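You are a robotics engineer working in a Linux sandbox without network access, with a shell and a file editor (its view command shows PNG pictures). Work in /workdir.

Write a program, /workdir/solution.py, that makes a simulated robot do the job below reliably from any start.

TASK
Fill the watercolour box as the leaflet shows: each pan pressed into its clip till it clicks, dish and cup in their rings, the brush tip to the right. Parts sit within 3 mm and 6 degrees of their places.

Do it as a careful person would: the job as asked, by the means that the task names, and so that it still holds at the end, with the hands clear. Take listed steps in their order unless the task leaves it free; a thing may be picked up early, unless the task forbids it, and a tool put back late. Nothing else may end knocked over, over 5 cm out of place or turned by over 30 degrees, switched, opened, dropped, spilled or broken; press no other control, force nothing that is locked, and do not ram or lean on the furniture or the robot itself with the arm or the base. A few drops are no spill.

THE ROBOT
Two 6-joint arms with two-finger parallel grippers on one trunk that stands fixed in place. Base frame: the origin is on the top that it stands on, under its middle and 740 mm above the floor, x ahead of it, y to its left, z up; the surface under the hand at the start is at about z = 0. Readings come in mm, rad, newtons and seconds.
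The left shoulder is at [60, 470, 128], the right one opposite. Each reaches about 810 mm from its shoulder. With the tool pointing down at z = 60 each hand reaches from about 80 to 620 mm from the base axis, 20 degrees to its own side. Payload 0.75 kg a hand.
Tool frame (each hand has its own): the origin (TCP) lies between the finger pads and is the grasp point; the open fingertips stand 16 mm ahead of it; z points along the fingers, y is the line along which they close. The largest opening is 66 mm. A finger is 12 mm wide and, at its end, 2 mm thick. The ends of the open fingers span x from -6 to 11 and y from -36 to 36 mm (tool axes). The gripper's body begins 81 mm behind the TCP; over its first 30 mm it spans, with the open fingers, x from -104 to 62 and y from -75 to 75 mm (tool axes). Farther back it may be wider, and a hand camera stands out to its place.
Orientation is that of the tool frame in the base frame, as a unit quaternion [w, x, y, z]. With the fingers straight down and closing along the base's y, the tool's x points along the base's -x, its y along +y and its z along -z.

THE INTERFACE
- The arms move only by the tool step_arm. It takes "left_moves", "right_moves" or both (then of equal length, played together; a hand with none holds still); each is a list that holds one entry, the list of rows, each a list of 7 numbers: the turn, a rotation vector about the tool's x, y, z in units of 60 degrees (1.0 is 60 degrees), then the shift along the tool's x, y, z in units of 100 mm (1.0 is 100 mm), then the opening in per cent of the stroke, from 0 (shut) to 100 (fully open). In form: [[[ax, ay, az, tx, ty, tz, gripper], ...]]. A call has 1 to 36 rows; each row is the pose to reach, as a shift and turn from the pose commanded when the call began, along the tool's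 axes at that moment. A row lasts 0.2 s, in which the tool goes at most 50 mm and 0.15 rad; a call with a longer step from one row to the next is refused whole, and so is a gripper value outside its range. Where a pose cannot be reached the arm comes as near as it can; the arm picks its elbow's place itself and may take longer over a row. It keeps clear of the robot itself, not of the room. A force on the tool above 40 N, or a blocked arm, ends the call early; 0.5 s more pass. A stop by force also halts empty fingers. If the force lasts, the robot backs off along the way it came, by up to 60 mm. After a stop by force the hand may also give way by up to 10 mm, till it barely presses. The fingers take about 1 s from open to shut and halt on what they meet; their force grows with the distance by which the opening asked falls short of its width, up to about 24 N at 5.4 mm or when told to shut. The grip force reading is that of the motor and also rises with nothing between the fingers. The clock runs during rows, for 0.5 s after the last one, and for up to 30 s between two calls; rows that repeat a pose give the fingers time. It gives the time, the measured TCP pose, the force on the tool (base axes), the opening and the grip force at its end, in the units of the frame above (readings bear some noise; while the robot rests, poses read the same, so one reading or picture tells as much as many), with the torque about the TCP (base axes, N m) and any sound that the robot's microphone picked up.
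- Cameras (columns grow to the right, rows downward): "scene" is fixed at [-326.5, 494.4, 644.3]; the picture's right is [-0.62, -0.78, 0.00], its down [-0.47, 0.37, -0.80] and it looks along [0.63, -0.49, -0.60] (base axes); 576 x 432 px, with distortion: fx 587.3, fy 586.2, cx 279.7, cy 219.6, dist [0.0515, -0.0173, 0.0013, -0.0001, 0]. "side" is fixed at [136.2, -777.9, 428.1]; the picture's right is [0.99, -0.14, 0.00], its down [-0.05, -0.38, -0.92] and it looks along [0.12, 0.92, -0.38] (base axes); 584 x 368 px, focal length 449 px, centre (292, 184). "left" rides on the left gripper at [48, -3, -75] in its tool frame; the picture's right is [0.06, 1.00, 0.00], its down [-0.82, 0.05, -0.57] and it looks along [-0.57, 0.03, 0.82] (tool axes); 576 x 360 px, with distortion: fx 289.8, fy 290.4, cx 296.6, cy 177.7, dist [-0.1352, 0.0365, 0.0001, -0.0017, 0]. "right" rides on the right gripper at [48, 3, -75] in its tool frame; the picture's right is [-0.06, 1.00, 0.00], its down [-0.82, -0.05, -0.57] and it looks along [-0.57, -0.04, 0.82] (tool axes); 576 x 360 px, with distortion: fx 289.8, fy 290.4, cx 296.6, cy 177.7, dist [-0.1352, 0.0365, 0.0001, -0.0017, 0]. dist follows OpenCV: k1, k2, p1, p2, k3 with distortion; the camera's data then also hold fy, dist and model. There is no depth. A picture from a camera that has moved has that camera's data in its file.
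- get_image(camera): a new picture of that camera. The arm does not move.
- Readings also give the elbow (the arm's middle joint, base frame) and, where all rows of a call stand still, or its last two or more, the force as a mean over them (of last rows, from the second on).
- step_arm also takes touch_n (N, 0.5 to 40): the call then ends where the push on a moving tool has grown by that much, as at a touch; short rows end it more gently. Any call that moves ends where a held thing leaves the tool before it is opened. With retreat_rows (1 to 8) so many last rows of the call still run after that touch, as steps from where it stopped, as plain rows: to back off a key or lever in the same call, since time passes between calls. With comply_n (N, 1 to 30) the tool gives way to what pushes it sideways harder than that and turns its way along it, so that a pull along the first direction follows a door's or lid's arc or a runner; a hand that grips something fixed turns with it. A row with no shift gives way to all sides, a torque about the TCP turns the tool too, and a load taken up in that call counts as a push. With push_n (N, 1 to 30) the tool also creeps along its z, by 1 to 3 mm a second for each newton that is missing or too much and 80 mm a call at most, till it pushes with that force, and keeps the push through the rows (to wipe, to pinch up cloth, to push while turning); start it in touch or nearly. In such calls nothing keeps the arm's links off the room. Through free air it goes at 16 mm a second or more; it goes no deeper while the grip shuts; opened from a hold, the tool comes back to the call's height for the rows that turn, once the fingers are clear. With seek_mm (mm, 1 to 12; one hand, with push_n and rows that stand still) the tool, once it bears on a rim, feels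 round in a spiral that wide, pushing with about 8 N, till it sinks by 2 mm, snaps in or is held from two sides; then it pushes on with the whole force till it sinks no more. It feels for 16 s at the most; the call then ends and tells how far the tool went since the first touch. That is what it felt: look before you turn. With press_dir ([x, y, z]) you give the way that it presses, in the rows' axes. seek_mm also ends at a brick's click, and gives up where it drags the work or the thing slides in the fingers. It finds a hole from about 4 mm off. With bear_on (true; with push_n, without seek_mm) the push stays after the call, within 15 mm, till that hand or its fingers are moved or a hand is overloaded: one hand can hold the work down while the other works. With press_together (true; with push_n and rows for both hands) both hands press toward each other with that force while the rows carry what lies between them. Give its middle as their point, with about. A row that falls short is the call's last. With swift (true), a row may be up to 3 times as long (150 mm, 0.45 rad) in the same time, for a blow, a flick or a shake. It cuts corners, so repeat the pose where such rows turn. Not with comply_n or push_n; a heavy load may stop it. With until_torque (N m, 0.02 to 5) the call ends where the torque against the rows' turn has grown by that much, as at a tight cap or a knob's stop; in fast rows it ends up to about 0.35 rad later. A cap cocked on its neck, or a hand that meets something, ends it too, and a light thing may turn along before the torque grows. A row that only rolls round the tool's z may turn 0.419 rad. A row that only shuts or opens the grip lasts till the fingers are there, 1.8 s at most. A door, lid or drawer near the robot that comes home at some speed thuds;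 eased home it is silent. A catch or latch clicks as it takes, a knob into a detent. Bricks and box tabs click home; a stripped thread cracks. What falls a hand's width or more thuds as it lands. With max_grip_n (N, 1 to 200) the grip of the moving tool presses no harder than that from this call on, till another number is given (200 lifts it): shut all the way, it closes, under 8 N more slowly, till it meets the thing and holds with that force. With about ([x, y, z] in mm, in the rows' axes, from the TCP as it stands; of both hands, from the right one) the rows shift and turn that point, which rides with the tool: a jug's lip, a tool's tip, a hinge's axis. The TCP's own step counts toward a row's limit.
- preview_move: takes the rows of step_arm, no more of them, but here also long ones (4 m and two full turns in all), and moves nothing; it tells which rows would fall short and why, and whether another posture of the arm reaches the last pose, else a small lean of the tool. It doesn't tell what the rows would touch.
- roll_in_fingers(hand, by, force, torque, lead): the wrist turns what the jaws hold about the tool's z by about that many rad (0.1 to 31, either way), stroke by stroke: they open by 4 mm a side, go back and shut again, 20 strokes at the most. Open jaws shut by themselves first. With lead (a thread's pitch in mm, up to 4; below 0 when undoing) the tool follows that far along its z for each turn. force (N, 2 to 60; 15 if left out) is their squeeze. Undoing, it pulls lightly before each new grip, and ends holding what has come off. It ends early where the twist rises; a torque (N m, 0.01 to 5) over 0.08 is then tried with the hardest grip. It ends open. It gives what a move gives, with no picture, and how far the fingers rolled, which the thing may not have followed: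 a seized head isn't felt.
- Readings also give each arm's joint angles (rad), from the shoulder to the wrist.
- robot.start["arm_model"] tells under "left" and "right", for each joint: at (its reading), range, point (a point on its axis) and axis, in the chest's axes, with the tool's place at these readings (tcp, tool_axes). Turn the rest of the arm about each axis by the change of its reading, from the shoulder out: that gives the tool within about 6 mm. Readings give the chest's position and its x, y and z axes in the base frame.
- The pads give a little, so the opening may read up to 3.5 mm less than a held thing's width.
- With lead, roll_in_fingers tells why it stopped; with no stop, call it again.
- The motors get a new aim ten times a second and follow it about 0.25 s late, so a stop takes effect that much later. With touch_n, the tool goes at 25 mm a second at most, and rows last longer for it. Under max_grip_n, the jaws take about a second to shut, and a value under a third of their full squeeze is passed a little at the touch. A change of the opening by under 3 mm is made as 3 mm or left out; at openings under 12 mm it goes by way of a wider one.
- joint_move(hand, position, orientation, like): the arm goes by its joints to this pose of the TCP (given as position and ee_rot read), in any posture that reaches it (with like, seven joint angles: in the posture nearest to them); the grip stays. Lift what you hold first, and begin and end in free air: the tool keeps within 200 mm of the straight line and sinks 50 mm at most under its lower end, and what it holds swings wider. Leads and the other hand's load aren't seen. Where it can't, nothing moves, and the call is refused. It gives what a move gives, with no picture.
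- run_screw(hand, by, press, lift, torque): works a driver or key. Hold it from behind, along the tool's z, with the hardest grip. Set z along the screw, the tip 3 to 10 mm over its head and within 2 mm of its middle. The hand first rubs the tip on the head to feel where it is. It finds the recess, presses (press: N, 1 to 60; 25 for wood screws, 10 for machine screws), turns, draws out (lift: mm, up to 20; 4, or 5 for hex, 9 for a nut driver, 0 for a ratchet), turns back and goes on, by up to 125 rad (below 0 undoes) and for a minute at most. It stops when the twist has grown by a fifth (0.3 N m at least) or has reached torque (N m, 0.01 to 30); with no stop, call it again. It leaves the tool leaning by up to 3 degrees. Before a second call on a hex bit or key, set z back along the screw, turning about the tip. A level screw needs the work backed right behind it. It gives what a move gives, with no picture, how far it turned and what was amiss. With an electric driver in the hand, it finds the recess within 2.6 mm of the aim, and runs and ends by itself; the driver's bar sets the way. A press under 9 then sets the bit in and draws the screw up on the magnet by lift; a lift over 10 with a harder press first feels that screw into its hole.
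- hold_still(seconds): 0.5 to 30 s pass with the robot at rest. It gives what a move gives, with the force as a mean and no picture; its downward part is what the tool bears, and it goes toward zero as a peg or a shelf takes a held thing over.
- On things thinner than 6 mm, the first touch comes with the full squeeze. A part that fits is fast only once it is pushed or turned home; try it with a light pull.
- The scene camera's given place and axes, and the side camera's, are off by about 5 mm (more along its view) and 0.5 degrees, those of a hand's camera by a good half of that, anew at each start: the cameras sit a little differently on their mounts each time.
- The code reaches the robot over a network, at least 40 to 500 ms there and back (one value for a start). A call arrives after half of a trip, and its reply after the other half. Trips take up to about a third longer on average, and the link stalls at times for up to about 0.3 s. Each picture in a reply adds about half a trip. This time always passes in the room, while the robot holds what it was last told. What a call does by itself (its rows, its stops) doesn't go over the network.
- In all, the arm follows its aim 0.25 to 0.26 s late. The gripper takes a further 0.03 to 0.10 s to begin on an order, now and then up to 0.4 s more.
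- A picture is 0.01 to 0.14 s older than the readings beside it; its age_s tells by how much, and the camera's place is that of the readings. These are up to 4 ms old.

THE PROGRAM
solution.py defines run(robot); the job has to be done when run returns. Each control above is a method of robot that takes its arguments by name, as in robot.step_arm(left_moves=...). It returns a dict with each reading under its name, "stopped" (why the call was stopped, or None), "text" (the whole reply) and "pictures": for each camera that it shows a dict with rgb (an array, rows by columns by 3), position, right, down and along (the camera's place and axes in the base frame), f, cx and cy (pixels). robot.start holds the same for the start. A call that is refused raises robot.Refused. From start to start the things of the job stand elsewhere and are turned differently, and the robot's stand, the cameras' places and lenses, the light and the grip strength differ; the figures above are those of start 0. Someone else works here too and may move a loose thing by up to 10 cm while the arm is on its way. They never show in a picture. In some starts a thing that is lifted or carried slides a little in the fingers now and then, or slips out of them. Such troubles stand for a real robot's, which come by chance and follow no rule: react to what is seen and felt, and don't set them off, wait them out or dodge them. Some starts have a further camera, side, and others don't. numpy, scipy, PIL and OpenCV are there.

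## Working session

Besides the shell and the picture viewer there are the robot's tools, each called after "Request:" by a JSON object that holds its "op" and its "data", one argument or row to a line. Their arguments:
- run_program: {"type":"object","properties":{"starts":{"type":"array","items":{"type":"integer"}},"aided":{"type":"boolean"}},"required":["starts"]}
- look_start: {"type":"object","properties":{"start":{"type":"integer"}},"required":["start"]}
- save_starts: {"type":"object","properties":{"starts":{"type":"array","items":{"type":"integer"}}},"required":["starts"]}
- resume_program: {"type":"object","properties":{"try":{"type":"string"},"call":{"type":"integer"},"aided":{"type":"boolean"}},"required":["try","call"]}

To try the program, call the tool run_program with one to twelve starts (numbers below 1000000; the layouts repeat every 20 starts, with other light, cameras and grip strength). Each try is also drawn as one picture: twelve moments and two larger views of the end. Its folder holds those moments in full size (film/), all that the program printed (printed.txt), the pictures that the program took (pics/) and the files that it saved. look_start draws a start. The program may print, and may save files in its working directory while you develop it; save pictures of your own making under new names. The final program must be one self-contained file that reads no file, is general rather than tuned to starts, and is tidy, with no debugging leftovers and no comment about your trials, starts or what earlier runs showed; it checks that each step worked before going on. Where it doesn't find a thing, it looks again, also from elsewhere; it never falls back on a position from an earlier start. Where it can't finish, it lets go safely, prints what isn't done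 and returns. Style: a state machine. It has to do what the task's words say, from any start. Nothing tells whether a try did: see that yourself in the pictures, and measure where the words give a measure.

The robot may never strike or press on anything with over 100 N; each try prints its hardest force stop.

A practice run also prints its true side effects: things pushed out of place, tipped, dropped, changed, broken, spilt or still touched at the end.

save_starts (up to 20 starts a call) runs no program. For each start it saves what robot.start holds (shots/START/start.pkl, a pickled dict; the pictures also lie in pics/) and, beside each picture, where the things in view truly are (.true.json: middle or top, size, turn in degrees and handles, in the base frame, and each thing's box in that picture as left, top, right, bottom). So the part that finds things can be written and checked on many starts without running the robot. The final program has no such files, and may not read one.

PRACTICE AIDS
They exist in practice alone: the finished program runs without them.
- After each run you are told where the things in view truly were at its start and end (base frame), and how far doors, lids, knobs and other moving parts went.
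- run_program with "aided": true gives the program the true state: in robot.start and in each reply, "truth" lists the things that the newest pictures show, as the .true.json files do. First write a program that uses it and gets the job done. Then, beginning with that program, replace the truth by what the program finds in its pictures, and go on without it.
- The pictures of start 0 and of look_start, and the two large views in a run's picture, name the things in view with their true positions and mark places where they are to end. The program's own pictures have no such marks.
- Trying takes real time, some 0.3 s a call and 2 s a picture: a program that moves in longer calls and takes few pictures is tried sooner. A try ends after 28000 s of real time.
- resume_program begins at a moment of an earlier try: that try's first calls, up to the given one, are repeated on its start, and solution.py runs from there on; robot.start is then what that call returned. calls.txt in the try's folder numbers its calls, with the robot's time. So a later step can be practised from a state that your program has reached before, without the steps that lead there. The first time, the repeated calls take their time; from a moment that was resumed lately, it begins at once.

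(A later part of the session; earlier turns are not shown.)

```bash
cd /workdir && cat src/c_arm.py src/e_plan.py
```

```text
# ---------------------------------------------------------------- the arms

class Trouble(Exception):
    """A step didn't work out."""


class OutOfReach(Trouble):
    """The robot didn't let the hand go as far as it was told."""


class Arm:
    """One arm: where its tip truly is, and how to get it there against friction and sag."""

    JOINTS = [0, 1, 3, 4, 5, 6]
    # How far the readings may be off: the tool's seat, joint zeros, joint flex, the arm's foot.
    DOUBT = np.r_[[0.7] * 3, [0.005] * 3, [0.025] * 6, [0.02] * 6, [3.0] * 3, [0.008] * 3]
    STIFFNESS = np.array([215.0, 215.0, 215.0, 78.0, 78.0, 78.0]) * 1000

    def __init__(self, robot, side):
        self.robot, self.side = robot, side
        start, model = robot.start, robot.start['arm_model'][side]
        chest = np.array(start['chest position'], float)
        self.zero = np.array(model['at'], float)[self.JOINTS]
        self.limits = np.array(model['range'], float)[self.JOINTS]
        self.pivots = np.array(model['point'], float)[self.JOINTS] + chest
        self.axes = unit(np.array(model['axis'], float)[self.JOINTS])
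        self.flange = pose(nearest_rotation(np.array(model['tool_axes'], float).T), model['tcp'] + chest)
        self.shoulder = self.pivots[0]
        self.errors = np.zeros(len(self.DOUBT))
        # For each joint: where it comes to rest off its command, by an offset, sag and friction.
        self.slack = np.c_[[0, 6, 2.5, 0, 0, 0], [0, 12, 12, 30, 17, 0], [6, 11, 8, 2.7, 2, 5.3]] / 1000
        self.slack_cov = np.array([np.diag([1e-3, 3e-3, 2e-3]) ** 2] * 6)
        self.q = self.home = np.array(start[side + '_joint angles'], float)[self.JOINTS]
        self.opening, self.clicked, self.knows_mount, self.clarity = FULL_OPENING, False, False, 1.0
        self.take(start)
        self.command, self.goal, self.in_step = self.reading, self.tip, False
        self.read_mount = inv(self.reading) @ camera_pose(start['pictures'][side])
        self.mount = inv(TIP) @ self.read_mount
        self.find_fingers(start['pictures'][side])

    # kinematics

    def chain(self, q):
        """The TCP's pose at these joint angles, and each joint's twist in the base frame."""
        R, p, pivots, axes = np.eye(3), np.zeros(3), np.zeros((6, 3)), np.zeros((6, 3))
        for j in range(6):
            pivots[j], axes[j] = R @ self.pivots[j] + p, R @ self.axes[j]
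            R = R @ cv2.Rodrigues(self.axes[j] * (q[j] - self.zero[j]))[0]
            p = pivots[j] - R @ self.pivots[j]
        return pose(R, p) @ self.flange, np.r_[np.cross(pivots, axes).T, axes.T]

    def load(self, q):
        """How hard the weight of the hand pulls on each joint, about 1 at the most."""
        T, screws = self.chain(q)
        x, y, _ = place(T, (0, 0, -80))
        return -(screws[2] + screws[3] * y - screws[4] * x) / 500

    def true_chain(self, q):
        e = self.errors
        T, screws = self.chain(q + e[6:12] + e[12:18] * self.load(q))
        foot = shift(*self.shoulder) @ twist(e[18:]) @ shift(*-self.shoulder)
        return foot @ T @ TIP @ twist(e[:6]), screws

    def error_twists(self):
        """How the tip moves with each of the errors, as twists in the base frame."""
        T, screws = self.true_chain(self.q)
        return np.c_[adjoint(T), screws, screws * self.load(self.q), adjoint(shift(*self.shoulder))]

    def solve(self, goal, q=None, chain=None):
        """The joint angles that bring the tip to a pose, or None."""
        chain = chain or self.true_chain
        if q is None:
            q = self.home.copy()
            swing = wrap(heading(goal[:3, 3] - self.shoulder) - heading(chain(q)[0][:3, 3] - self.shoulder))
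            q[0] += swing * self.axes[0, 2]
            left = inv(chain(q)[0]) @ goal
            q[5] += (np.arctan2(left[1, 0] - left[0, 1], left[0, 0] + left[1, 1])
                     * (self.axes[5] @ self.flange[:3, 2]))
        scale = np.array([1, 1, 1, 200, 200, 200])
        for _ in range(25):
            T, screws = chain(q)
            miss = untwist(inv(T) @ goal) * scale
            if abs(miss).max() < 0.01:
                return np.r_[q[:5], wrap(q[5])]
            J = adjoint(inv(T)) @ screws * scale[:, None]
            step = np.linalg.solve(J.T @ J + np.eye(6), J.T @ miss)
            q = q + step / max(1, abs(step).max() / 0.35)
        return None

    def room(self, goal):
        """How far, in rad, the arm stays from its limits and from full stretch at a pose."""
        q = self.solve(goal)
        if q is None:
            return -1.0
        return min((q - self.limits[:, 0]).min(), (self.limits[:, 1] - q).min(), q[2] - 0.3, q[4] - 0.3)

    # readings

    def take(self, reply):
        self.reply = reply
        for sound in re.findall('snap|click|pop', str(reply.get('heard'))):
            self.clicked = sound != 'pop'
        self.width = float(reply[self.side + '_gripper_width'])
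        self.force = np.array(reply.get(self.side + '_mean force', reply[self.side + '_force']), float)
        self.q = np.array(reply[self.side + '_joint angles'], float)[self.JOINTS]
        self.read(pose(from_quaternion(reply[self.side + '_ee_rot']), reply[self.side + '_position']))

    def read(self, reading):
        self.reading = reading
        q = self.solve(reading, self.q, self.chain)
        self.q = self.q if q is None else q

    @property
    def tip(self):
        return self.true_chain(self.q)[0]

    def view_of(self, picture):
        view = View(picture, self.tip @ self.mount)
        view.mask = view.covering([place(self.tip, body) for body in gripper_shadow(self.width)], 2)
        return view

    def look(self):
        picture = self.robot.get_image(camera=self.side)['pictures'][self.side]
        self.picture = picture  #D
        self.read(camera_pose(picture) @ inv(self.read_mount))
        if not self.knows_mount and self.width > FULL_OPENING - 2:
            self.find_fingers(picture)
        return self.view_of(picture)

    def find_fingers(self, picture):
        """Finds how the camera sits on the hand from the outline of the open fingers."""
        view, edges = View(picture, inv(TIP) @ self.read_mount), finger_edges(self.width)
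        start = np.eye(4)
        for reach, step, blur in ((14, 1.4, 2.0), (3, 0.75, 1.5)):
            shifts = grid(around(reach, step), around(reach, step), around(reach, 2 * step), [0], [0], [0])
            start = sweep([view], lambda eye: edges, start, shifts, blur)
        found = fit(view, lambda eye: edges, np.eye(4), spread(4, 0.3), start=start)
        if found.score > 0.88:
            self.mount, self.knows_mount = inv(found.T) @ view.T, True

    # moving

    def resume(self):
        """Makes the pose that the robot counts its rows from a known one again, if it has been lost."""
        if self.in_step:
            return
        angles = np.insert(self.q, 2, 0.0)
        goal = self.chain(self.commanded(self.q, np.zeros(6)))[0]
        self.take(self.robot.joint_move(hand=self.side, position=goal[:3, 3].tolist(),
                                        orientation=to_quaternion(goal), like=angles.tolist()))
        self.command, self.in_step = goal, not self.reply['stopped']

    def terms(self, q, way):
        return np.c_[np.ones(6), self.load(q), -way]

    def commanded(self, q, way):
        """The command under which joints that move that way come to rest at q."""
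        return q - (self.slack * self.terms(q, way)).sum(1)

    def learn_slack(self, aimed, way):
        for j, terms in enumerate(self.terms(aimed, way)):
            if self.in_step and abs(way[j]) > 0.5:
                cov = self.slack_cov[j] + np.eye(3) * 2e-4 ** 2
                gain = cov @ terms / (terms @ cov @ terms + 3e-3 ** 2)
                self.slack[j] += gain * np.clip(self.q[j] - aimed[j], -0.006, 0.006)
                self.slack_cov[j] = cov - np.outer(gain, terms @ cov)

    def play(self, commands):
        """Sends TCP poses as rows, in as many calls as they need."""
        poses, last = [], self.command
        for T in commands:
            step = untwist(inv(last) @ T)
            count = int(max(np.linalg.norm(step[:3]) / 46, np.linalg.norm(step[3:]) / 0.145)) + 1
            poses += [last @ twist(step * k / count) for k in range(1, count + 1)]
            last = T
        while poses:
            count = min(36, len(poses)) if len(poses) < 20 else min(20, len(poses) - 2)
            batch, poses = poses[:count], poses[count:]
            steps = [untwist(inv(self.command) @ T) for T in batch]
            rows = [[*(x[3:] / (60 * DEG)), *(x[:3] / 100), 100 * self.opening / FULL_OPENING] for x in steps]
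            self.take(self.robot.step_arm(**{self.side + '_moves': [np.array(rows).tolist()]}))
            self.command = batch[-1]
            stopped, text = self.reply['stopped'], self.reply['text']
            self.in_step = self.in_step and not stopped and 'out of reach' not in text
            if stopped or any(float(mm) > 1 for mm in re.findall(r'short by ([\d.]+) mm', text)):
                self.command = self.reading
                if stopped:
                    raise Trouble(f'the {self.side} arm was stopped: {stopped}')
                raise OutOfReach(f'the {self.side} arm was held back')

    def path(self, goals, pace):
        """Joint angles and their ways along straight lines of the tip, about pace mm apart."""
        steps, q = [], self.q
        for goal in goals:
            first, last = q, self.solve(goal)
            if last is None or (last < self.limits[:, 0]).any() or (last > self.limits[:, 1]).any():
                return None
            origin = self.true_chain(first)[0]
            length = np.linalg.norm(goal[:3, 3] - origin[:3, 3])
            swing = max(np.linalg.norm(untwist(inv(origin) @ goal)[3:]), abs(last - first)[3:].max())
            count = int(max(length, swing * 280) / pace) + 1
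            for share in np.arange(1, count + 1) / count:
                rough = first + (last - first) * share
                T = self.true_chain(rough)[0]
                T[:3, 3] = origin[:3, 3] + (goal[:3, 3] - origin[:3, 3]) * share
                exact = self.solve(T, rough)
                exact = rough if exact is None or abs(exact - rough).max() > 1 else exact
                steps.append((exact, np.clip((exact - q) * count / 0.002, -1, 1)))
                q = exact
        return steps

    def move(self, *goals, pace=34.0, hold=0):
        self.goal, steps = goals[-1], self.path(goals, pace)
        if steps is None:
            raise OutOfReach(f'a pose is out of reach for the {self.side} arm')
        commands = [self.chain(self.commanded(q, way))[0] for q, way in steps]
        self.play(commands + commands[-1:] * hold)
        self.learn_slack(*steps[-1])

    def reach(self, goal, sideways, upward, pace=8.0, moves=3):
        """Moves to a pose, and corrects the miss that friction leaves until it is within these bounds."""
        aim, miss = goal, np.zeros(3)
        for _ in range(moves):
            self.move(aim, pace=pace)
            self.resume()
            before, miss = miss, goal[:3, 3] - self.tip[:3, 3]
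            note('   reach', miss)  #D
            if np.hypot(*miss[:2]) < sideways and abs(miss[2]) < upward or np.linalg.norm(self.force) > 20:
                break
            aim = shift(*0.8 * np.median([np.zeros(3), before, miss], axis=0)) @ aim  # what two misses share
        if np.hypot(*miss[:2]) > sideways + 3 or abs(miss[2]) > upward + 4:
            raise Trouble(f'the {self.side} arm fell short')

    def press(self, point, force):
        """Pushes down on a point that the hand touches, by winding up each soft joint for its share."""
        wind = force * self.true_chain(self.q)[1].T @ np.r_[-Z, np.cross(Z, point)] / self.STIFFNESS
        loose = self.commanded(self.q, np.clip(wind / 0.003, -1, 1))
        self.play([self.chain(loose + wind * share)[0] for share in (0.5, 1, 1, 1)])

    def grip(self, opening):
        self.opening = opening
        self.play([self.command])

    def aimed(self, point, yaw, lean, distance):
        """The pose from which the camera has a point in the free upper half of its picture."""
        spot = self.mount[:3, 3] + distance * np.array([-np.sin(20 * DEG), 0, np.cos(20 * DEG)])
        return downward(point, yaw, lean) @ shift(*-spot)


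class Calibration:
    """A Kalman filter for the errors of both arms and for the place of the box."""

    def __init__(self, arms):
        self.arms = arms
        self.box = shift(250, -40, 0)
        self.cov = np.diag(np.r_[Arm.DOUBT, Arm.DOUBT, 100, 100, 0.3] ** 2)
        self.level = np.eye(6)[:, [0, 1, 5]]

    def columns(self, arm):
        return np.arange(len(Arm.DOUBT)) + len(Arm.DOUBT) * self.arms.index(arm)

    def loosen(self, mm, degrees):
        self.cov[-3:, -3:] += np.diag([mm, mm, degrees * DEG]) ** 2

    def expect(self, arm, box):
        """How the box's seen pose depends on the unknowns, and how far off it may be."""
        H = np.zeros((6, len(self.cov)))
        H[:, self.columns(arm)] = -adjoint(inv(box)) @ arm.error_twists()
        H[:, -3:] = self.level
        to_box = adjoint(inv(box) @ arm.tip)
        return H, H @ self.cov @ H.T + to_box @ spread(0.5, 0.15) @ to_box.T

    def measure(self, arm, view, box, start):
        S = self.expect(arm, box)[1]
        outline = fit(view, rim_edges, box, S, (14, 10, 6, 4), start=start)
        return fit(view, box_edges, box, S, (4, 3, 2, 2), start=outline.T)

    def track(self, arm, view):
        """The box in a view, searched for around its expected place."""
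        values, vectors = np.linalg.eigh(self.expect(arm, self.box)[1])
        random = np.random.default_rng(0).normal(size=(1500, 6)) * np.sqrt(values) @ vectors.T
        starts = self.box, sweep([view], box_edges, self.box, random, 2.5)
        return max((self.measure(arm, view, self.box, T) for T in starts), key=lambda f: f.count)

    def search(self, arm, view):
        """The box anywhere in a view; its expected place is moved there if it is found."""
        tries = [(T, self.measure(arm, view, T, T)) for T in box_guesses(view, self.box[:3, 3])]
        guess, found = max(tries, key=lambda item: item[1].count)
        if self.sure(found):
            self.box = guess
        return guess, found

    @staticmethod
    def sure(found):
        return found.score > 0.42 and found.count > 130

    def update(self, arm, found):
        H, S = self.expect(arm, self.box)
        seen = untwist(inv(self.box) @ found.T)
        gain = self.cov @ H.T @ np.linalg.inv(S)
        change = gain @ seen
        self.cov = self.cov - gain @ (S - found.cov) @ gain.T
        self.cov += np.diag(np.r_[Arm.DOUBT, Arm.DOUBT, 20, 20, 0.03] ** 2) * (seen[3:] @ seen[3:]) / 4
        for each in self.arms:
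            each.errors = each.errors + change[self.columns(each)]
        self.box = self.box @ twist(self.level @ change[-3:])


# ---------------------------------------------------------------- the table

def hand_points(opening):
    """Points on the outside of the hand, in the tip's frame, and the room that each needs."""
    points = [(x, side * y, -back, 0.6 + 0.05 * back)
              for back in (0, 4, 9, 16, 25, 36, 50, 70) for side in (1, -1)
              for x in (-5 - 0.35 * back, 0, 5 + 0.2 * back)
              for y in (opening / 2 + 0.05 * back, opening / 2 + 2 + 0.43 * back)]
    return np.r_[points, grid(np.linspace(-107, 59, 9), around(75, 25), [-97], [7]),
                 grid((-107, -24, 59), (-75, 0, 75), [-135], [7]), grid([62], around(24, 12), [-79], [7]),
                 grid((-55, 55), (-55, 55), (-180, -240), [7])]


def distances(points, solids):
    """From each point to the nearest of the boxes, given as pose and half size; below 0 inside."""
    frames, halves = (np.array(each, float) for each in zip(*solids))
    outside = abs((points - frames[:, None, :3, 3]) @ frames[:, :3, :3]) - halves[:, None]
    return (np.linalg.norm(np.maximum(outside, 0), axis=2) + np.minimum(outside.max(2), 0)).min(0)


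def raised(T, height):
    """The tip's pose drawn back upward, in the plane between the fingers."""
    up = unit(Z - T[2, 1] * T[:3, 1])
    return shift(*up * height) @ T


def at_least(T, z):
    return shift(0, 0, max(0.0, z - T[2, 3])) @ T


class Table:
    """What is known to stand on the table."""

    def __init__(self, calibration):
        self.calibration = calibration
        self.board = self.leaflet = None
        self.loose, self.seated, self.views = [], {}, []
        self.shunned = []
        self.robot_parts = [(shift(0, 0, 0), (48, 48, 45)), (shift(0, 0, 0), (28, 28, 800))]
        for arm in calibration.arms:
            self.robot_parts += [(shift(*arm.shoulder[:2], 0), half) for half in ((90, 90, 20), (68, 68, 150))]

    @property
    def box(self):
        return self.calibration.box

    def seated_hulls(self, box):
        return [place(box @ HOMES[name][1], thing.kind.hull) for name, thing in self.seated.items()]

    def find_board_and_leaflet(self):
        """The board lies under the box, and the leaflet stands behind the board."""
        def locate(views, model, T, reach):
            for xs, ys, yaws in 2 * [(around(reach, 3), [0], around(10, 1)), ([0], around(120, 4), [0])] + [
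                    (around(4, 1), around(4, 2), around(1, 0.25))]:
                T = sweep(views, model, T, grid(xs, ys, [0], [0], [0], np.multiply(yaws, DEG)), 2.0)
                reach = 12
            return T

        beside = place(self.box, grid(around(80, 10), np.r_[-300:-115:10, 120:305:10], [BOARD_TOP]))
        stained = list(filter(None, (view.stained(beside) for view in self.views)))
        self.board = locate(stained, board_edges, shift(*self.box[:2, 3], 0), 60)
        self.leaflet = locate(self.views, leaflet_edges, self.board @ shift(BOARD_HALF[0] + 70, 0, 0), 54)

    def in_box(self, point):
        return (abs(place(inv(self.box), point)[:2]) < BOX_HALF).all()

    def on_board(self, points, inset=0.0):
        return (abs(place(inv(self.board), points)[..., :2]) < BOARD_HALF - inset).all()

    def ground(self, point):
        """The height of what carries a thing at that point."""
        if self.in_box(point):
            x, y, _ = place(inv(self.box), point)
            for kind, home in map(HOMES.get, self.seated):
                if (abs(place(inv(home), (x, y, 0))[:2]) < kind.half[:2] + 4).all():
                    return home[2, 3] + kind.half[2]
            return RAIL if x > ROWS[1] - 20 and y > COLUMNS[-1] - 16 else FLOOR
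        return BOARD_TOP if self.on_board(point) else 0.0

    def uneven(self, kind, point):
        """Whether there is a step or another thing for a thing at that point to lean on."""
        reach = max(kind.half[:2]) + 5
        others = [thing for thing in self.loose if not thing.is_at(point)]
        return (self.in_box(point)
                or any(self.ground(spot) != self.ground(point) for spot in circle(point, reach, 0, 12).points)
                or any(distances(point, [(thing.T, thing.kind.half)]) < reach - 4 for thing in others))

    def open_to_search(self, point, eye):
        """Whether a patch that is seen at a point can be a loose thing."""
        sight = unit(eye - point)
        x, y, _ = place(inv(self.leaflet), point)
        if self.in_box(point):
            return sight[2] > 0.72 and not self.shows_seated(point, eye)
        return (sight[2] > 0.55 and (x < -5 or abs(y) > LEAFLET_HALF[0] + 5)
                and distances(point, self.robot_parts) > 0 and -60 < point[0] < 620 and abs(point[1]) < 620)

    def shows_seated(self, point, eye):
        """Whether the line of sight to a point meets the middle of a seated thing's top."""
        tops = [place(self.box @ home, kind.half * Z) for kind, home in map(HOMES.get, self.seated)]
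        return any(np.linalg.norm(np.cross(top - point, unit(eye - point))) < 4.5 for top in tops)

    def has_room_for(self, thing, eye):
        """Whether a thing isn't a picture on the leaflet, a seated thing or an empty clip or ring."""
        x, y, _ = place(inv(self.leaflet), thing.middle)
        empty = [place(self.box, home[:3, 3]) for name, (_, home) in HOMES.items() if name not in self.seated]
        return ((x < -3 or abs(y) > LEAFLET_HALF[0])
                and not self.shows_seated(place(thing.T, thing.kind.half * Z), eye)
                and not (thing.blank and any(np.hypot(*(home - thing.middle)[:2]) < 14 for home in empty)))

    def floors(self):
        floors = [(shift(0, 0, -50), (2000, 2000, 50))]
        return floors if self.board is None else floors + [(self.board, (*BOARD_HALF, BOARD_TOP))]

    def obstacles(self, but=None):
        solids = self.robot_parts + [(self.box @ shift(*middle), half) for middle, half in BOX_BLOCKS]
        solids += [(thing.T, thing.kind.half) for thing in self.loose if thing is not but]
        solids += [(self.box @ HOMES[name][1], thing.kind.half) for name, thing in self.seated.items()]
        if self.leaflet is not None:
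            face = self.leaflet @ turn(Y, LEAFLET_LEAN) @ shift(22, 0, LEAFLET_HALF[1])
            solids.append((face, (27, *LEAFLET_HALF + 10)))
        return solids

    def ease(self, arm, T, opening, but):
        """How easily a hand gets to a pose: 1 at best, and below 0 where it can't."""
        if any((abs(untwist(inv(bad) @ T)) < [25, 25, 35, 0.2, 0.2, 0.2]).all() for bad in self.shunned):
            return -1.0
        points, solids = hand_points(opening), self.floors() + self.obstacles(but)
        placed, clear = place(T, points[:, :3]), []
        for slack in (1.5, 5.0):
            clear.append(all((distances(placed + slack * way, solids) > points[:, 3]).all()
                             for way in (X, -X, Y, -Y)))
            if not clear[0]:
                return -1.0
        return min(1.0 if clear[1] else 0.6, (arm.room(T) - 0.05) / 0.25)

    def route(self, arm, goal, held=None):
        """Poses that lead up, over and down to a goal: the lowest way that leaves room."""
        points = np.r_[hand_points(max(arm.width, arm.opening)), np.zeros((0, 4)) if held is None else
                       np.c_[held, np.zeros(len(held))]]
        solids, best = self.floors() + self.obstacles(), (-np.inf, None)
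        for height, inward in product((50, 70, 100, 150, 220), (False, True)):
            ends = [at_least(T, height) for T in (arm.tip, goal)]
            middle = [shift(np.clip(T[0, 3], 190, 270) - T[0, 3], 0, 0) @ T for T in ends if inward]
            poses = [ends[0], *middle, ends[1], goal]
            path = arm.path(poses[:-1], 45)
            if path is None:
                continue
            tips = [arm.true_chain(q)[0] for q, _ in path]
            room = min((distances(place(T, points[:, :3]), solids) - points[:, 3]).min()
                       for T in tips if T[2, 3] > height - 1)
            if room > 12:
                return poses
            if room > best[0] + 2:
                best = room, poses
        note('   tight route', best[0])  #D
        if best[0] < -3:
            arm.goal = goal
            raise OutOfReach('no free way leads there')
        return best[1]


# ---------------------------------------------------------------- planning grips

# pick: the tip's pose at the thing; hold: the thing's pose in the tip's frame; width: how wide it
# is there; opening: how far the fingers open for it; goal: its pose in the box, or else on the board.
Plan = namedtuple('Plan', 'pick hold width opening goal into_box')
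LEANS = np.array([-20, -10, -28, 0, 10, 20]) * DEG
STEEPEST = (-35 * DEG, 45 * DEG)


def openings(kind, grasp):
    """How wide a thing is in a grasp, and the openings for it, the roomier first."""
    width = 2 * abs(grasp[:3, 1]) @ kind.half
    return [(width, min(width + gap, FULL_OPENING)) for gap in (15, 8) if width + 8 < FULL_OPENING]


def points_down(T):
    return T[2, 2] < -0.65 and abs(T[2, 1]) < 0.65


def plan_into_box(table, arm, thing, home):
    """The easiest grip in which a thing can be both picked up and put in its place, or None."""
    def easiest(poses, grasp, opening, near):
        tips = [(T, T @ grasp) for T in poses]
        rated = [(table.ease(arm, tip, opening, thing), between(tip[:3, 0], near[:3, 0]), T)
                 for T, tip in tips if points_down(tip)]
        ease, _, T = max(rated, key=lambda item: item[0] - 0.03 * item[1], default=(-1.0, 0, None))
        return ease, T

    kind, best = thing.kind, (0.0, None)
    ways = (90 * DEG,) if kind is not BRUSH else (0.0, np.pi)
    for (rank, depth), lean, way in product(enumerate(kind.depths), LEANS, ways):
        grasp = downward((0, 0, depth + 5 * abs(np.sin(lean))), way, lean)
        for narrow, (width, opening) in enumerate(openings(kind, grasp)):
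            liking = 2.0 - abs(lean - LEANS[0]) - 0.25 * rank - 0.3 * narrow
            if liking + 1 <= best[0]:
                continue
            put, goal = easiest([table.box @ home @ spin for spin in kind.spins], grasp, width + 8, arm.tip)
            if put < 0:
                continue
            pick, T = easiest([thing.T @ spin for spin in kind.spins], grasp, opening, goal @ grasp)
            if pick >= 0 and liking + min(pick, put) > best[0]:
                plan = Plan(T @ grasp, inv(grasp), width, opening, inv(table.box) @ goal, True)
                best = liking + min(pick, put), plan
    return best[1]


def free_spots(table, near, but):
    """The places on the board with nothing around them, the nearest first."""
    spots = place(table.board, grid(around(105, 21), around(315, 21), [BOARD_TOP]))
    spots = spots[distances(spots, table.obstacles(but)) > 42]
    return spots[np.argsort(np.linalg.norm(spots - near, axis=1))]


def set_down_pose(table, arm, thing, hold, lean, opening):
    """Where on the board a held thing can be let go with the tool at that lean, or None."""
    hull = place(hold, thing.kind.hull)
    handy = (thing.middle + (*arm.shoulder[:2] * [0, 0.45] + [280, 0], BOARD_TOP)) / 2
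    for spot in free_spots(table, handy, thing)[:60:3]:
        tips = []
        for yaw in around(165, 30) * DEG:
            T = downward(spot, yaw, lean)
            T = shift(0, 0, BOARD_TOP + 0.5 - place(T, hull)[:, 2].min()) @ T
            outline = place(T, hull)
            if table.on_board(outline, 10) and distances(outline, table.obstacles(thing)).min() > 15:
                tips.append((table.ease(arm, T, opening, thing), T))
        ease, T = max(tips, key=lambda item: item[0], default=(-1.0, None))
        if ease > 0.5:
            return T @ hold
    return None


def tipping(kind, grasp, quarters):
    """To lay a gripped thing down so many quarter turns from upright: the lean to let go at,
    and the tilt then left, as a share of the tilt from which it would fall back."""
    roll = np.arctan2(-grasp[2, 0], -grasp[2, 2])
    wanted = roll - np.sign(roll) * quarters * np.pi / 2
    lean = np.clip(wanted, *STEEPEST)
    balance = np.arctan2(abs(np.cross(Z, grasp[:3, 1])) @ kind.half, kind.half[2])
    return lean, abs(wanted - lean) / (np.pi / 2 - balance if quarters == 1 else balance)


def plan_set_down(table, arm, thing):
    """A grip that sets a thing down in a free place, a quarter turn nearer to upright if that can be."""
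    kind, options = thing.kind, []
    lies = round(between(thing.T[:3, 2], Z) / (np.pi / 2))
    stations = (0, 20, -20, 40) if kind is BRUSH else (0,)
    for along, way, roll in product(stations, around(135, 90) + 45, np.arange(-180, 180, 5) * DEG):
        grasp = downward((along, 0, 0), way * DEG, roll) @ shift(0, 0, kind.beyond)
        for quarters, spin in product({lies, max(lies - 1, 0)}, kind.spins):
            lean, tilt = tipping(kind, grasp, quarters)
            pick = thing.T @ spin @ grasp
            for narrow, (width, opening) in enumerate(openings(kind, grasp)):
                if tilt < 0.68 and points_down(pick):
                    cost = 10 * quarters + 1.5 * tilt + 2 * abs(pick[2, 1]) + 0.4 * abs(pick[2, 0] + 0.1)
                    cost += 0.3 * narrow + (abs(along) - width) / 100
                    options.append((cost, pick, inv(grasp), width, opening, lean))
    for _, pick, hold, width, opening, lean in sorted(options, key=lambda option: option[0]):
        if table.ease(arm, pick, opening, thing) >= 0:
            goal = set_down_pose(table, arm, thing, hold, lean, opening)
            if goal is not None:
                return Plan(pick, hold, width, opening, goal, False)
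    return None
```

```bash
cd /workdir && cat src/f_job.py
```

```text
# ---------------------------------------------------------------- the job

# Views of the box for calibration: the point aimed at, yaw, lean and distance, for the left arm.
CALIBRATION_VIEWS = [((0, 100), -90, 25, 300), ((0, 30), -90, 15, 200), ((0, 60), -160, 0, 200),
                     ((0, 50), 0, 0, 190), ((0, 60), 45, -20, 220), ((0, 40), 90, -20, 170),
                     ((20, -10), 90, -25, 150)]
# Points aimed at to look over an arm's side of the table; the later ones only while something is missing.
SURVEY = [(x, 240) for x in (90, 195, 300, 405)]
SURVEY_FURTHER = [(x, y) for y, xs in ((90, (450, 350, 250, 150)), (350, (150, 250, 350, 450)),
                                       (-80, (430, 130))) for x in xs]
# Points in the box, and the yaws from which to look at them for a thing that has gone missing.
SURVEY_BOX = [(-40, 0, 0), (30, 0, 0), (0, 45, -90), (0, -45, 90)]
HOVER, CLOSE = 30.0, 8.5
IN_HAND = spread(np.array([1.0, 0.6, 0.8]), np.array([1.5, 2.5, 1.5]))
IN_PLACE = spread(1.5, np.array([1.0, 1.0, 3.0]))
PRESSES, HARDEST = (14, 18, 22, 26, 30, 34), 31.0
TRIES = 20


class Job:
    """The state machine: each state is a method that returns the next one."""

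    def __init__(self, robot):
        self.robot = robot
        self.arms = [Arm(robot, 'left'), Arm(robot, 'right')]
        self.calibration = Calibration(self.arms)
        self.table = Table(self.calibration)
        self.arm, self.parked, self.calibrated = self.arms[0], set(), set()
        self.box_known = False
        self.tries, self.passed_over, self.second_round = Counter(), [], False
        self.name = self.thing = self.plan = None
        self.gripped = self.hold = self.box_seen = None
        self.placing, self.goes, self.top_presses = False, 0, 0

    def run(self):
        state, troubles = self.choose, 0
        while state is not None:
            note('==', state.__name__, self.name)  #D
            try:
                state = state()
            except (Trouble, self.robot.Refused, np.linalg.LinAlgError) as trouble:
                print(f'{self.name or "preparing"}: {trouble}')
                note('TROUBLE', trouble)  #D
                if isinstance(trouble, OutOfReach) or state == self.grip:
                    self.table.shunned.append(self.arm.goal)
                troubles += 1
                state = self.recover if troubles < 30 else self.give_up if troubles < 33 else None
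        undone = [name for name in HOMES if name not in self.table.seated]
        print('Not done: ' + ', '.join(undone) if undone else 'The box is filled.')

    # helpers

    @property
    def side(self):
        return 1 if self.arm is self.arms[0] else -1

    @property
    def handy_arms(self):
        """Both arms, first that on the side where the thing in turn belongs."""
        return self.arms if HOMES[self.name][0] is PAN else self.arms[::-1]

    def travel(self, goal):
        held = None if self.hold is None else place(self.hold, self.thing.kind.hull)
        self.parked.discard(self.arm)
        self.arm.resume()
        self.arm.move(*self.table.route(self.arm, goal, held))

    def park(self):
        if self.arm not in self.parked:
            self.arm.opening = FULL_OPENING
            self.travel(downward((250, 420 * self.side, 200)))
            self.parked.add(self.arm)

    def use(self, arm):
        if arm is not self.arm:
            self.park()
            self.arm = arm

    def look_at(self, point, distance, yaws=(0, -45, -90, 45, 90), leans=(-10, 8, -22, 22)):
        """A view of a point on the table from the first of these sides that the hand can take."""
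        if self.hold is None:
            self.arm.opening = FULL_OPENING
        for yaw, lean in product(yaws, leans):
            T = self.arm.aimed((*point[:2], FLOOR), yaw * self.side * DEG, lean * DEG, distance)
            if self.table.ease(self.arm, T, FULL_OPENING, None) > 0.1:
                self.travel(T)
                return self.arm.look()
        return None

    def notice(self, view, expected=None, trusted=False, inside=()):
        """Takes what a view shows into the list of loose things; a trusted thing that fits has no rival."""
        if view is None:
            return []
        kinds = [kind for name, (kind, _) in HOMES.items() if name not in self.table.seated]
        again = list(filter(None, [expected and found_again(view, self.table, expected)]))
        sure = [thing for thing in again
                if trusted and (thing.score > 0.8 or expected.side_views and expected.score > 0.9)]
        found = sifted(again + find_things(view, self.table, kinds, sure, inside))
        for thing in found:  #D
            note('   saw', thing.kind.name, tw(thing.T), round(thing.score, 2), thing.paint)  #D
        self.table.loose = sifted(self.table.loose + found)
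        return found

    def looks_in_box(self, point=None):
        """The looks by which the thing in turn is sought in the box, if that point is there.
        Empty clips look like white pans."""
        if point is not None and not self.table.in_box(point):
            return ()
        return ANY_LOOK if HOMES[self.name][0] is DISH else COLOURED

    def candidates(self, kinds):
        return [thing for thing in self.table.loose
                if thing.kind in kinds and not any(thing.is_at(spot) for spot in self.passed_over)]

    def identify(self, name):
        """The loose thing of that name, or else a pan whose paint doesn't show."""
        things = self.candidates([HOMES[name][0]])
        painted = [thing for thing in things if thing.paint is not None]
        if painted:
            pans = painted + [thing for thing in self.table.seated.values() if thing.kind is PAN]
            index = name_colours([pan.paint for pan in pans]).get(name, len(pans))
            if index < len(painted):
                return painted[index]
        return max((thing for thing in things if thing.paint is None), key=lambda t: t.quality, default=None)

    def missing(self, kinds):
        """Whether the thing in turn is still to be found; at the outset, any of these kinds."""
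        wanted = sum(kind in kinds for name, (kind, _) in HOMES.items() if name not in self.table.seated)
        return self.identify(self.name) is None if self.name else wanted > len(self.candidates(kinds))

    def holding(self):
        return self.plan.width - 5 < self.arm.width < self.plan.width + 3

    def see_held(self, view):
        """Measures how the thing sits in the fingers; it may have slid since it was gripped."""
        edges, expected = self.thing.kind.on_white, self.arm.tip @ self.gripped
        axes = pose(self.gripped[:3, :3])
        found = fit(view, edges, expected, turned(IN_HAND, axes))
        if found.score < 0.8:
            slides = grid(around(9, 1), [0], around(9, 1.5), [0], around(30, 6) * DEG, [0]) @ adjoint(axes)
            slid = fit(view, edges, sweep([view], edges, expected, slides), turned(4 * IN_HAND, axes))
            if slid.score > found.score + 0.15 and slid.count > 1.25 * found.count:
                found, self.gripped = slid, inv(self.arm.tip) @ slid.T
        note('   held', tw(inv(self.arm.tip) @ found.T @ inv(self.plan.hold)), round(found.score, 2), found.count)  #D
        if not self.holding() or found.score < 0.4:
            raise Trouble('it is not in the fingers as it was gripped')
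        self.hold = inv(self.arm.tip) @ found.T

    def see_box(self, view, reach, more=()):
        """Measures the box's pose in this view, near where it was seen last; says if it is there."""
        box = self.box_seen
        bodies = self.table.seated_hulls(box) + [thing.hull for thing in self.table.loose] + list(more)
        mask = view.covering(bodies, 4)
        cov = spread(reach / 3, 0.1 + reach / 10)
        shifts = grid(around(reach, 0.75), around(reach, 0.75), [0], [0], [0], around(reach, 2) * DEG / 4)
        starts = box, sweep([view], box_edges, box, shifts, mask=mask)
        found = max((fit(view, box_edges, box, cov, (4, 3, 2, 2), mask, T) for T in starts),
                    key=lambda found: found.count / (1 + (np.hypot(*(found.T - box)[:2, 3]) / 7) ** 2))
        note('   box', tw(inv(box) @ found.T), round(found.score, 2), found.count)  #D
        if found.score < 0.54 * self.arm.clarity or found.count < 40:
            return False
        self.box_seen = found.T
        return True

    def tip_for(self, *offset):
        """The tip's pose that has the held thing that far from its place, in the box's axes."""
        return self.box_seen @ shift(*offset) @ self.plan.goal @ inv(self.hold)

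    def off_goal(self):
        """Where the held thing is from its goal, in the box's axes."""
        return place(inv(self.box_seen) @ self.arm.tip, self.hold[:3, 3]) - self.plan.goal[:3, 3]

    def at_home(self, view, name):
        """Whether a view shows that thing in its place."""
        kind, home = HOMES[name]
        others = [place(self.box_seen @ HOMES[other][1], thing.kind.hull)
                  for other, thing in self.table.seated.items() if other != name]
        found = fit(view, kind.on_white, self.box_seen @ home, IN_PLACE, mask=view.covering(others, 1))
        off = untwist(inv(self.box_seen @ home) @ found.T)
        note('   home', name, tw(twist(off)), round(found.score, 2), found.count)  #D
        colours = end_seen(view, kind, found.T)[1]
        empty_ring = (kind is DISH and found.score < 0.66
                      or kind is CUP and (colours is None or vividness(np.median(colours, axis=0)) < 0.4))
        return (found.score > 0.4 and not empty_ring
                and np.linalg.norm(off[:3]) < (2.0 if kind in (DISH, CUP) else 2.7)
                and np.linalg.norm(off[3:]) < 5 * DEG)

    def stays_home(self, name, lead):
        """Whether views from several sides show a thing in its place, by so many more than don't."""
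        votes = 0
        for yaw in (-60, -150, 30):
            if -2 < votes < lead:
                view = self.look_at(place(self.table.box, HOMES[name][1][:3, 3]), 170, (yaw, yaw + 30), (5, -10))
                self.box_seen = self.table.box
                if view and self.see_box(view, 6):
                    votes += 1 if self.at_home(view, name) else -1
        return votes > 0

    def press_until_click(self, point):
        """Presses harder and harder; it ends early if the hand sinks further than a clip would let it."""
        lowest = self.arm.tip[2, 3] - 3.5
        for force in PRESSES:
            if not self.arm.clicked and self.arm.tip[2, 3] > lowest and np.linalg.norm(self.arm.force) < HARDEST:
                self.arm.press(point, force)
                note('   press', force, self.arm.tip[:3, 3], self.arm.force)  #D

    def lower_and_let_go(self):
        """Lowers the held thing onto what is under it, lets go and draws back."""
        arm, solids = self.arm, self.table.floors() + self.table.obstacles()
        hull = place(arm.tip @ self.hold, self.thing.kind.hull)
        gap = next(gap for gap in np.arange(0, 900, 0.5) if distances(hull - gap * Z, solids).min() < 0.8)
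        low = shift(0, 0, -gap) @ arm.tip
        arm.move(raised(low, 8), pace=10)
        arm.move(low, pace=2, hold=1)
        self.hold = None
        arm.grip(self.plan.opening)
        arm.move(raised(arm.tip, HOVER), pace=10)

    # states

    def find_box(self):
        """Finds the box from above, wherever it is."""
        for x, y, yaw in ((250, 20, -70), (300, -40, -100), (200, 60, -30), (250, 120, -70), (330, 60, 0)):
            view = self.look_at((x, y * self.side - 40), 340, (yaw,), (12, 0, 24))
            if view is not None:
                if self.box_known:
                    self.calibration.loosen(30, 15)
                _, found = self.calibration.search(self.arm, view)
                note('   search', tw(found.T), found.score, found.count)  #D
                if self.calibration.sure(found):
                    self.calibration.update(self.arm, found)
                    self.box_known = True
                    return self.choose if self.hold is None else self.carry
        if self.box_known:
            raise Trouble('the box is not to be seen')
        print('The box is not to be seen.')
        return self.give_up

    def calibrate(self):
        """Learns the arm's errors from views of the box."""
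        self.use(next(arm for arm in reversed(self.arms) if arm not in self.calibrated))
        if not self.box_known:
            return self.find_box
        views, scores = [], []
        first = [((0, 20), -70, 12, 340)] if self.calibrated else []
        for (x, y), yaw, lean, distance in first + CALIBRATION_VIEWS:
            view = self.look_at(place(self.table.box, (x, y * self.side, 0)), distance, (yaw,), (lean,))
            found = view and self.calibration.track(self.arm, view)
            note('   cal', found and (found.score, found.count))  #D
            if found and self.calibration.sure(found):
                self.calibration.update(self.arm, found)
                view.T = self.arm.tip @ self.arm.mount
                views.append(view)
                scores.append(found.score)
        if len(views) < 4:
            self.box_known = False
            raise Trouble('the box showed in too few views')
        self.calibrated.add(self.arm)
        self.arm.clarity = np.median(scores)
        self.table.views += views[2:]
        return self.survey

    def survey(self):
        """Looks over the arm's side of the table, and further while something is missing."""
        kinds = [PAN] if self.side > 0 else [DISH, CUP, BRUSH]
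        views = [self.look_at((x, y * self.side), 275) for x, y in SURVEY]
        views = [view for view in views if view is not None]
        if self.name is None or self.table.board is None:
            self.table.views += views
            self.table.find_board_and_leaflet()
            note('   board', tw(self.table.board), 'leaflet', tw(self.table.leaflet), 'box', tw(self.table.box))  #D
        self.table.loose = [thing for thing in self.table.loose if thing.kind not in kinds]
        for view in views:
            self.notice(view)
        box_views = []
        for x, y, yaw in SURVEY_BOX if self.name else ():
            if self.missing(kinds):
                box_views.append(self.look_at(place(self.table.box, (x, y, 0)), 200, (yaw, yaw + 45, yaw - 45)))
                self.notice(box_views[-1], inside=self.looks_in_box())
        for x, y in SURVEY_FURTHER:
            if self.missing(kinds):
                self.notice(self.look_at((x, y * self.side), 240))
        for view in box_views:
            if self.missing(kinds):
                self.notice(view, inside=ANY_LOOK)
        return self.choose

    def choose(self):
        """Takes the next thing in the leaflet's order."""
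        if len(self.calibrated) < len(self.arms):
            return self.calibrate
        todo = [name for name in HOMES if name not in self.table.seated and self.tries[name] < TRIES]
        if not todo:
            return self.inspect
        self.name = todo[0]
        self.thing = thing = self.identify(self.name)
        self.tries[self.name] += 1 if thing else TRIES // 5
        if thing is None:
            self.use(self.handy_arms[0])
            return self.survey
        self.table.loose = [other for other in self.table.loose
                            if other is thing or not (other.blank and self.table.in_box(other.middle))]
        plain = (thing.kind is not BRUSH and thing.known and thing.T[2, 2] > 0.99
                 and not self.table.uneven(thing.kind, thing.middle))
        return self.plan_grip if plain or thing.side_views is not None else self.examine

    def examine(self):
        """Takes a slanting look at a thing whose height or top a view from above leaves in doubt."""
        self.use(self.handy_arms[0])
        doubted = self.thing
        across = doubted.T[:3, 2 if abs(doubted.T[2, 2]) < 0.7 else 1]
        yaws = heading(-across) / DEG * self.side + np.array([0, 180, 40, -40, 140, -140])
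        view = self.look_at(doubted.middle, 175, yaws, (15, 5))
        doubted.side_views = []
        if view is not None:
            self.table.loose.remove(doubted)
            for thing in self.notice(view, doubted, inside=self.looks_in_box(doubted.middle)):
                thing.side_views = [view] if thing.is_at(doubted.middle) else None
            doubted.quality = 0.0
            self.table.loose = sifted(self.table.loose + [doubted])
        return self.choose

    def plan_grip(self):
        """Plans the way into the box; failing that, a way to lay the thing down more handily.
        A cup that may stand askew is first stood on the board."""
        thing, home = self.thing, HOMES[self.name][1]
        askew = thing.kind is CUP and (self.table.in_box(thing.middle) or 0.5 < thing.T[2, 2] < 0.99)
        for arm in self.handy_arms:
            self.plan = (thing.known and not askew and plan_into_box(self.table, arm, thing, home)
                         or plan_set_down(self.table, arm, thing))
            if self.plan is not None:
                note('   plan', arm.side, tw(thing.T), 'pick', self.plan.pick[:3, 2], 'hold', tw(self.plan.hold), self.plan.opening, tw(self.plan.goal), self.plan.into_box)  #D
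                self.use(arm)
                return self.approach
        if not self.table.shunned:
            print(f'{self.name}: there is no way to grip it where it lies')
            self.passed_over.append(thing.middle)
        self.table.shunned = []
        return self.choose

    def approach(self):
        """Hovers over the thing and measures it again; it may have been moved."""
        planned, plan = self.thing, self.plan
        self.arm.opening = plan.opening
        self.travel(raised(plan.pick, HOVER))
        self.table.loose.remove(planned)
        view = self.arm.look()
        for thing in self.notice(view, planned, True, self.looks_in_box(planned.middle)):
            if thing.kind is planned.kind and thing.is_at(planned.middle) and thing in self.table.loose:
                thing.paint = planned.paint if thing.paint is None else thing.paint
                thing.side_views = planned.side_views
                if thing.side_views:
                    thing.T = triangulated(self.table, thing, [view, *thing.side_views])
                    note('   tri', tw(thing.T))  #D
                picks = [thing.T @ spin @ inv(plan.hold) for spin in thing.kind.spins]
                pick = min(picks, key=lambda T: np.linalg.norm(untwist(inv(plan.pick) @ T)[3:]))
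                change = untwist(inv(plan.pick) @ pick)
                note('   hover', tw(twist(change)))  #D
                if (np.linalg.norm(change[:3]) < 10 and np.linalg.norm(change[3:]) < 14 * DEG
                        and (not plan.into_box or self.identify(self.name) is thing)
                        and self.table.ease(self.arm, pick, plan.opening, thing) >= 0):
                    self.thing, self.plan = thing, plan._replace(pick=pick)
                    return self.grip
        return self.choose

    def grip(self):
        arm, plan = self.arm, self.plan
        arm.reach(raised(plan.pick, 12), 3.0, 4.0, pace=10)
        arm.reach(plan.pick, 2.0, 1.2, pace=6, moves=6)
        hold = inv(arm.tip) @ plan.pick @ plan.hold
        arm.grip(0)
        note('   grip', arm.width, arm.force)  #D
        self.table.loose.remove(self.thing)
        if not self.holding():
            raise Trouble('the fingers closed wrongly on it')
        self.gripped = self.hold = pose(plan.hold[:3, :3], hold[:3, 3] * [1, 0, 1])
        self.goes = 0
        arm.move(raised(arm.tip, 16), pace=8)
        return self.carry if plan.into_box else self.set_down

    def set_down(self):
        """Puts the held thing on the board, and looks how it has come to lie."""
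        self.travel(raised(self.plan.goal @ inv(self.plan.hold), HOVER))
        if not self.holding():
            raise Trouble('it has left the fingers')
        self.lower_and_let_go()
        return self.look_around

    def carry(self):
        """Brings the held thing over its place and measures both."""
        self.box_seen, self.placing = self.table.box, False
        self.travel(self.tip_for(0, 0, HOVER))
        view = self.arm.look()
        self.see_held(view)
        if not self.see_box(view, 6, [place(self.arm.tip @ self.hold, self.thing.kind.hull)]):
            self.tries[self.name] += 2
            return self.find_box if self.tries[self.name] < TRIES else self.give_up
        return self.insert

    def insert(self):
        """Lowers the thing into its place, and tries again where it lands on an edge."""
        arm, aim = self.arm, np.zeros(2)
        self.placing, self.top_presses, arm.clicked = True, 0, False
        for _ in range(3):
            arm.reach(self.tip_for(0, 0, CLOSE), 1.5, 2.5, pace=10)
            view = arm.look()
            self.see_held(view)
            self.see_box(view, 2, [place(arm.tip @ self.hold, self.thing.kind.hull)])
            note('   off', self.off_goal())  #D
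            if np.hypot(*self.off_goal()[:2]) > 1.0:
                arm.reach(self.tip_for(0, 0, CLOSE - 1.5), 1.0, 2.5, moves=4)
            arm.move(self.tip_for(*aim, -0.5), pace=2, hold=1)
            arm.press(place(arm.tip, self.hold[:3, 3]), 5)
            off = self.off_goal()
            note('   down', off, arm.force)  #D
            if arm.clicked or (off[2] < 2.6 and np.hypot(*off[:2]) < 2.7):
                return self.press if self.thing.kind is PAN else self.release
            aim = np.clip(aim - 0.5 * off[:2], -1.5, 1.5)
        self.goes += 1
        if self.goes == 2:
            raise Trouble('it does not go into its place')
        arm.move(raised(arm.tip, 16), pace=8)
        self.placing = False
        return self.find_box

    def press(self):
        """Presses the pan down while it is still gripped."""
        self.press_until_click(place(self.arm.tip, self.hold[:3, 3]))
        return self.release

    def release(self):
        """Lets go; a pan is kept pressed meanwhile, or the fingers would pull it out of its clip."""
        self.arm.press(place(self.arm.tip, self.hold[:3, 3]), 7 if self.thing.kind is PAN else 0)
        self.hold = None
        self.arm.grip(self.plan.width + 8)
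        return self.check

    def check(self):
        """Draws back and checks that the thing is in its place, and that a pan has clicked."""
        arm, thing, home = self.arm, self.thing, self.box_seen @ self.plan.goal
        arm.reach(at_least(arm.tip, home[2, 3] + thing.kind.half[2] + 18), 12, 9, pace=10, moves=4)
        arm.grip(self.plan.opening)
        view = arm.look()
        self.see_box(view, 4, [place(home, thing.kind.hull)])
        x, y, _ = self.box_seen[:3, 3]
        self.calibration.box = shift(x, y, self.table.box[2, 3]) @ turn(Z, heading(self.box_seen[:3, 0]))
        in_place = self.at_home(view, self.name)
        if arm.clicked if thing.kind is PAN else in_place or self.stays_home(self.name, 2):
            self.table.seated[self.name] = thing
        elif in_place and self.top_presses < 2:
            return self.press_on_top
        else:
            print(f'{self.name}: it is not seated yet')
            thing.T, thing.quality = self.box_seen @ self.plan.goal, 0.0
            for found in self.notice(view, thing, in_place, self.looks_in_box()):
                found.side_views = [] if in_place and found.is_at(thing.middle) else None
        self.placing = False
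        return self.choose

    def press_on_top(self):
        """Presses with the fingertips on a pan that lies in its clip but hasn't clicked."""
        arm, home = self.arm, self.box_seen @ self.plan.goal
        axes, top = (home @ inv(self.plan.hold))[:3, :3], place(home, PAINT * Z)
        tip = pose(axes, top + 5 * np.sign(axes[2, 0]) * axes[:, 0])
        self.top_presses += 1
        arm.grip(14)
        arm.reach(raised(tip, 7), 1.5, 2.5)
        arm.move(tip, pace=2, hold=1)
        self.press_until_click(top)
        return self.check

    def recover(self):
        """Backs off upward; a thing that is still held, and not by a clip, is then put down on the board."""
        arm = self.arm
        if self.hold is None or not self.holding() or (self.placing and arm.clicked):
            self.hold = None
            arm.grip(min(FULL_OPENING, max(arm.opening, arm.width + 8)))
        with suppress(OutOfReach):
            arm.play([shift(0, 0, rise * (arm.tip[2, 3] < 120)) @ arm.command for rise in (10, 25, 40)])
        arm.in_step = False
        arm.resume()
        if self.hold is None:
            return self.check if self.placing else self.look_around
        self.placing, self.thing.T = False, arm.tip @ self.hold
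        lean = tipping(self.thing.kind, inv(self.hold), 0)[0]
        goal = set_down_pose(self.table, arm, self.thing, self.hold, lean, self.plan.opening)
        if goal is None:
            self.lower_and_let_go()
            return self.look_around
        self.plan = self.plan._replace(goal=goal, hold=self.hold, into_box=False)
        return self.set_down

    def look_around(self):
        """Looks under the hand for the thing in turn, if its place is no longer known."""
        if self.thing is not None and self.thing not in self.table.loose:
            self.thing, point = None, self.arm.tip[:3, 3]
            for k, yaws in enumerate(((0, -45, 45), (-110, -70, -150), (110, 70, 150))):
                if k == 0 or self.identify(self.name) is None:
                    self.notice(self.look_at(point, 200, yaws), inside=self.looks_in_box())
        return self.choose

    def inspect(self):
        """Looks at the things that no clip holds; what has left its place is fetched again."""
        doubted = [name for name, thing in self.table.seated.items()
                   if thing.kind is not PAN and not self.stays_home(name, 1)]
        for name in doubted:
            print(f'{name}: it has left its place')
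            del self.table.seated[name]
            self.tries[name] += TRIES // 4
        if len(self.table.seated) < len(HOMES) and not (doubted or self.second_round):
            self.tries, self.passed_over, self.second_round = Counter(), [], True
            return self.choose
        return self.choose if doubted else self.finish

    def give_up(self):
        if self.hold is not None:
            self.lower_and_let_go()
        return self.finish

    def finish(self):
        self.park()
        return None


def run(robot):
    Job(robot).run()
```

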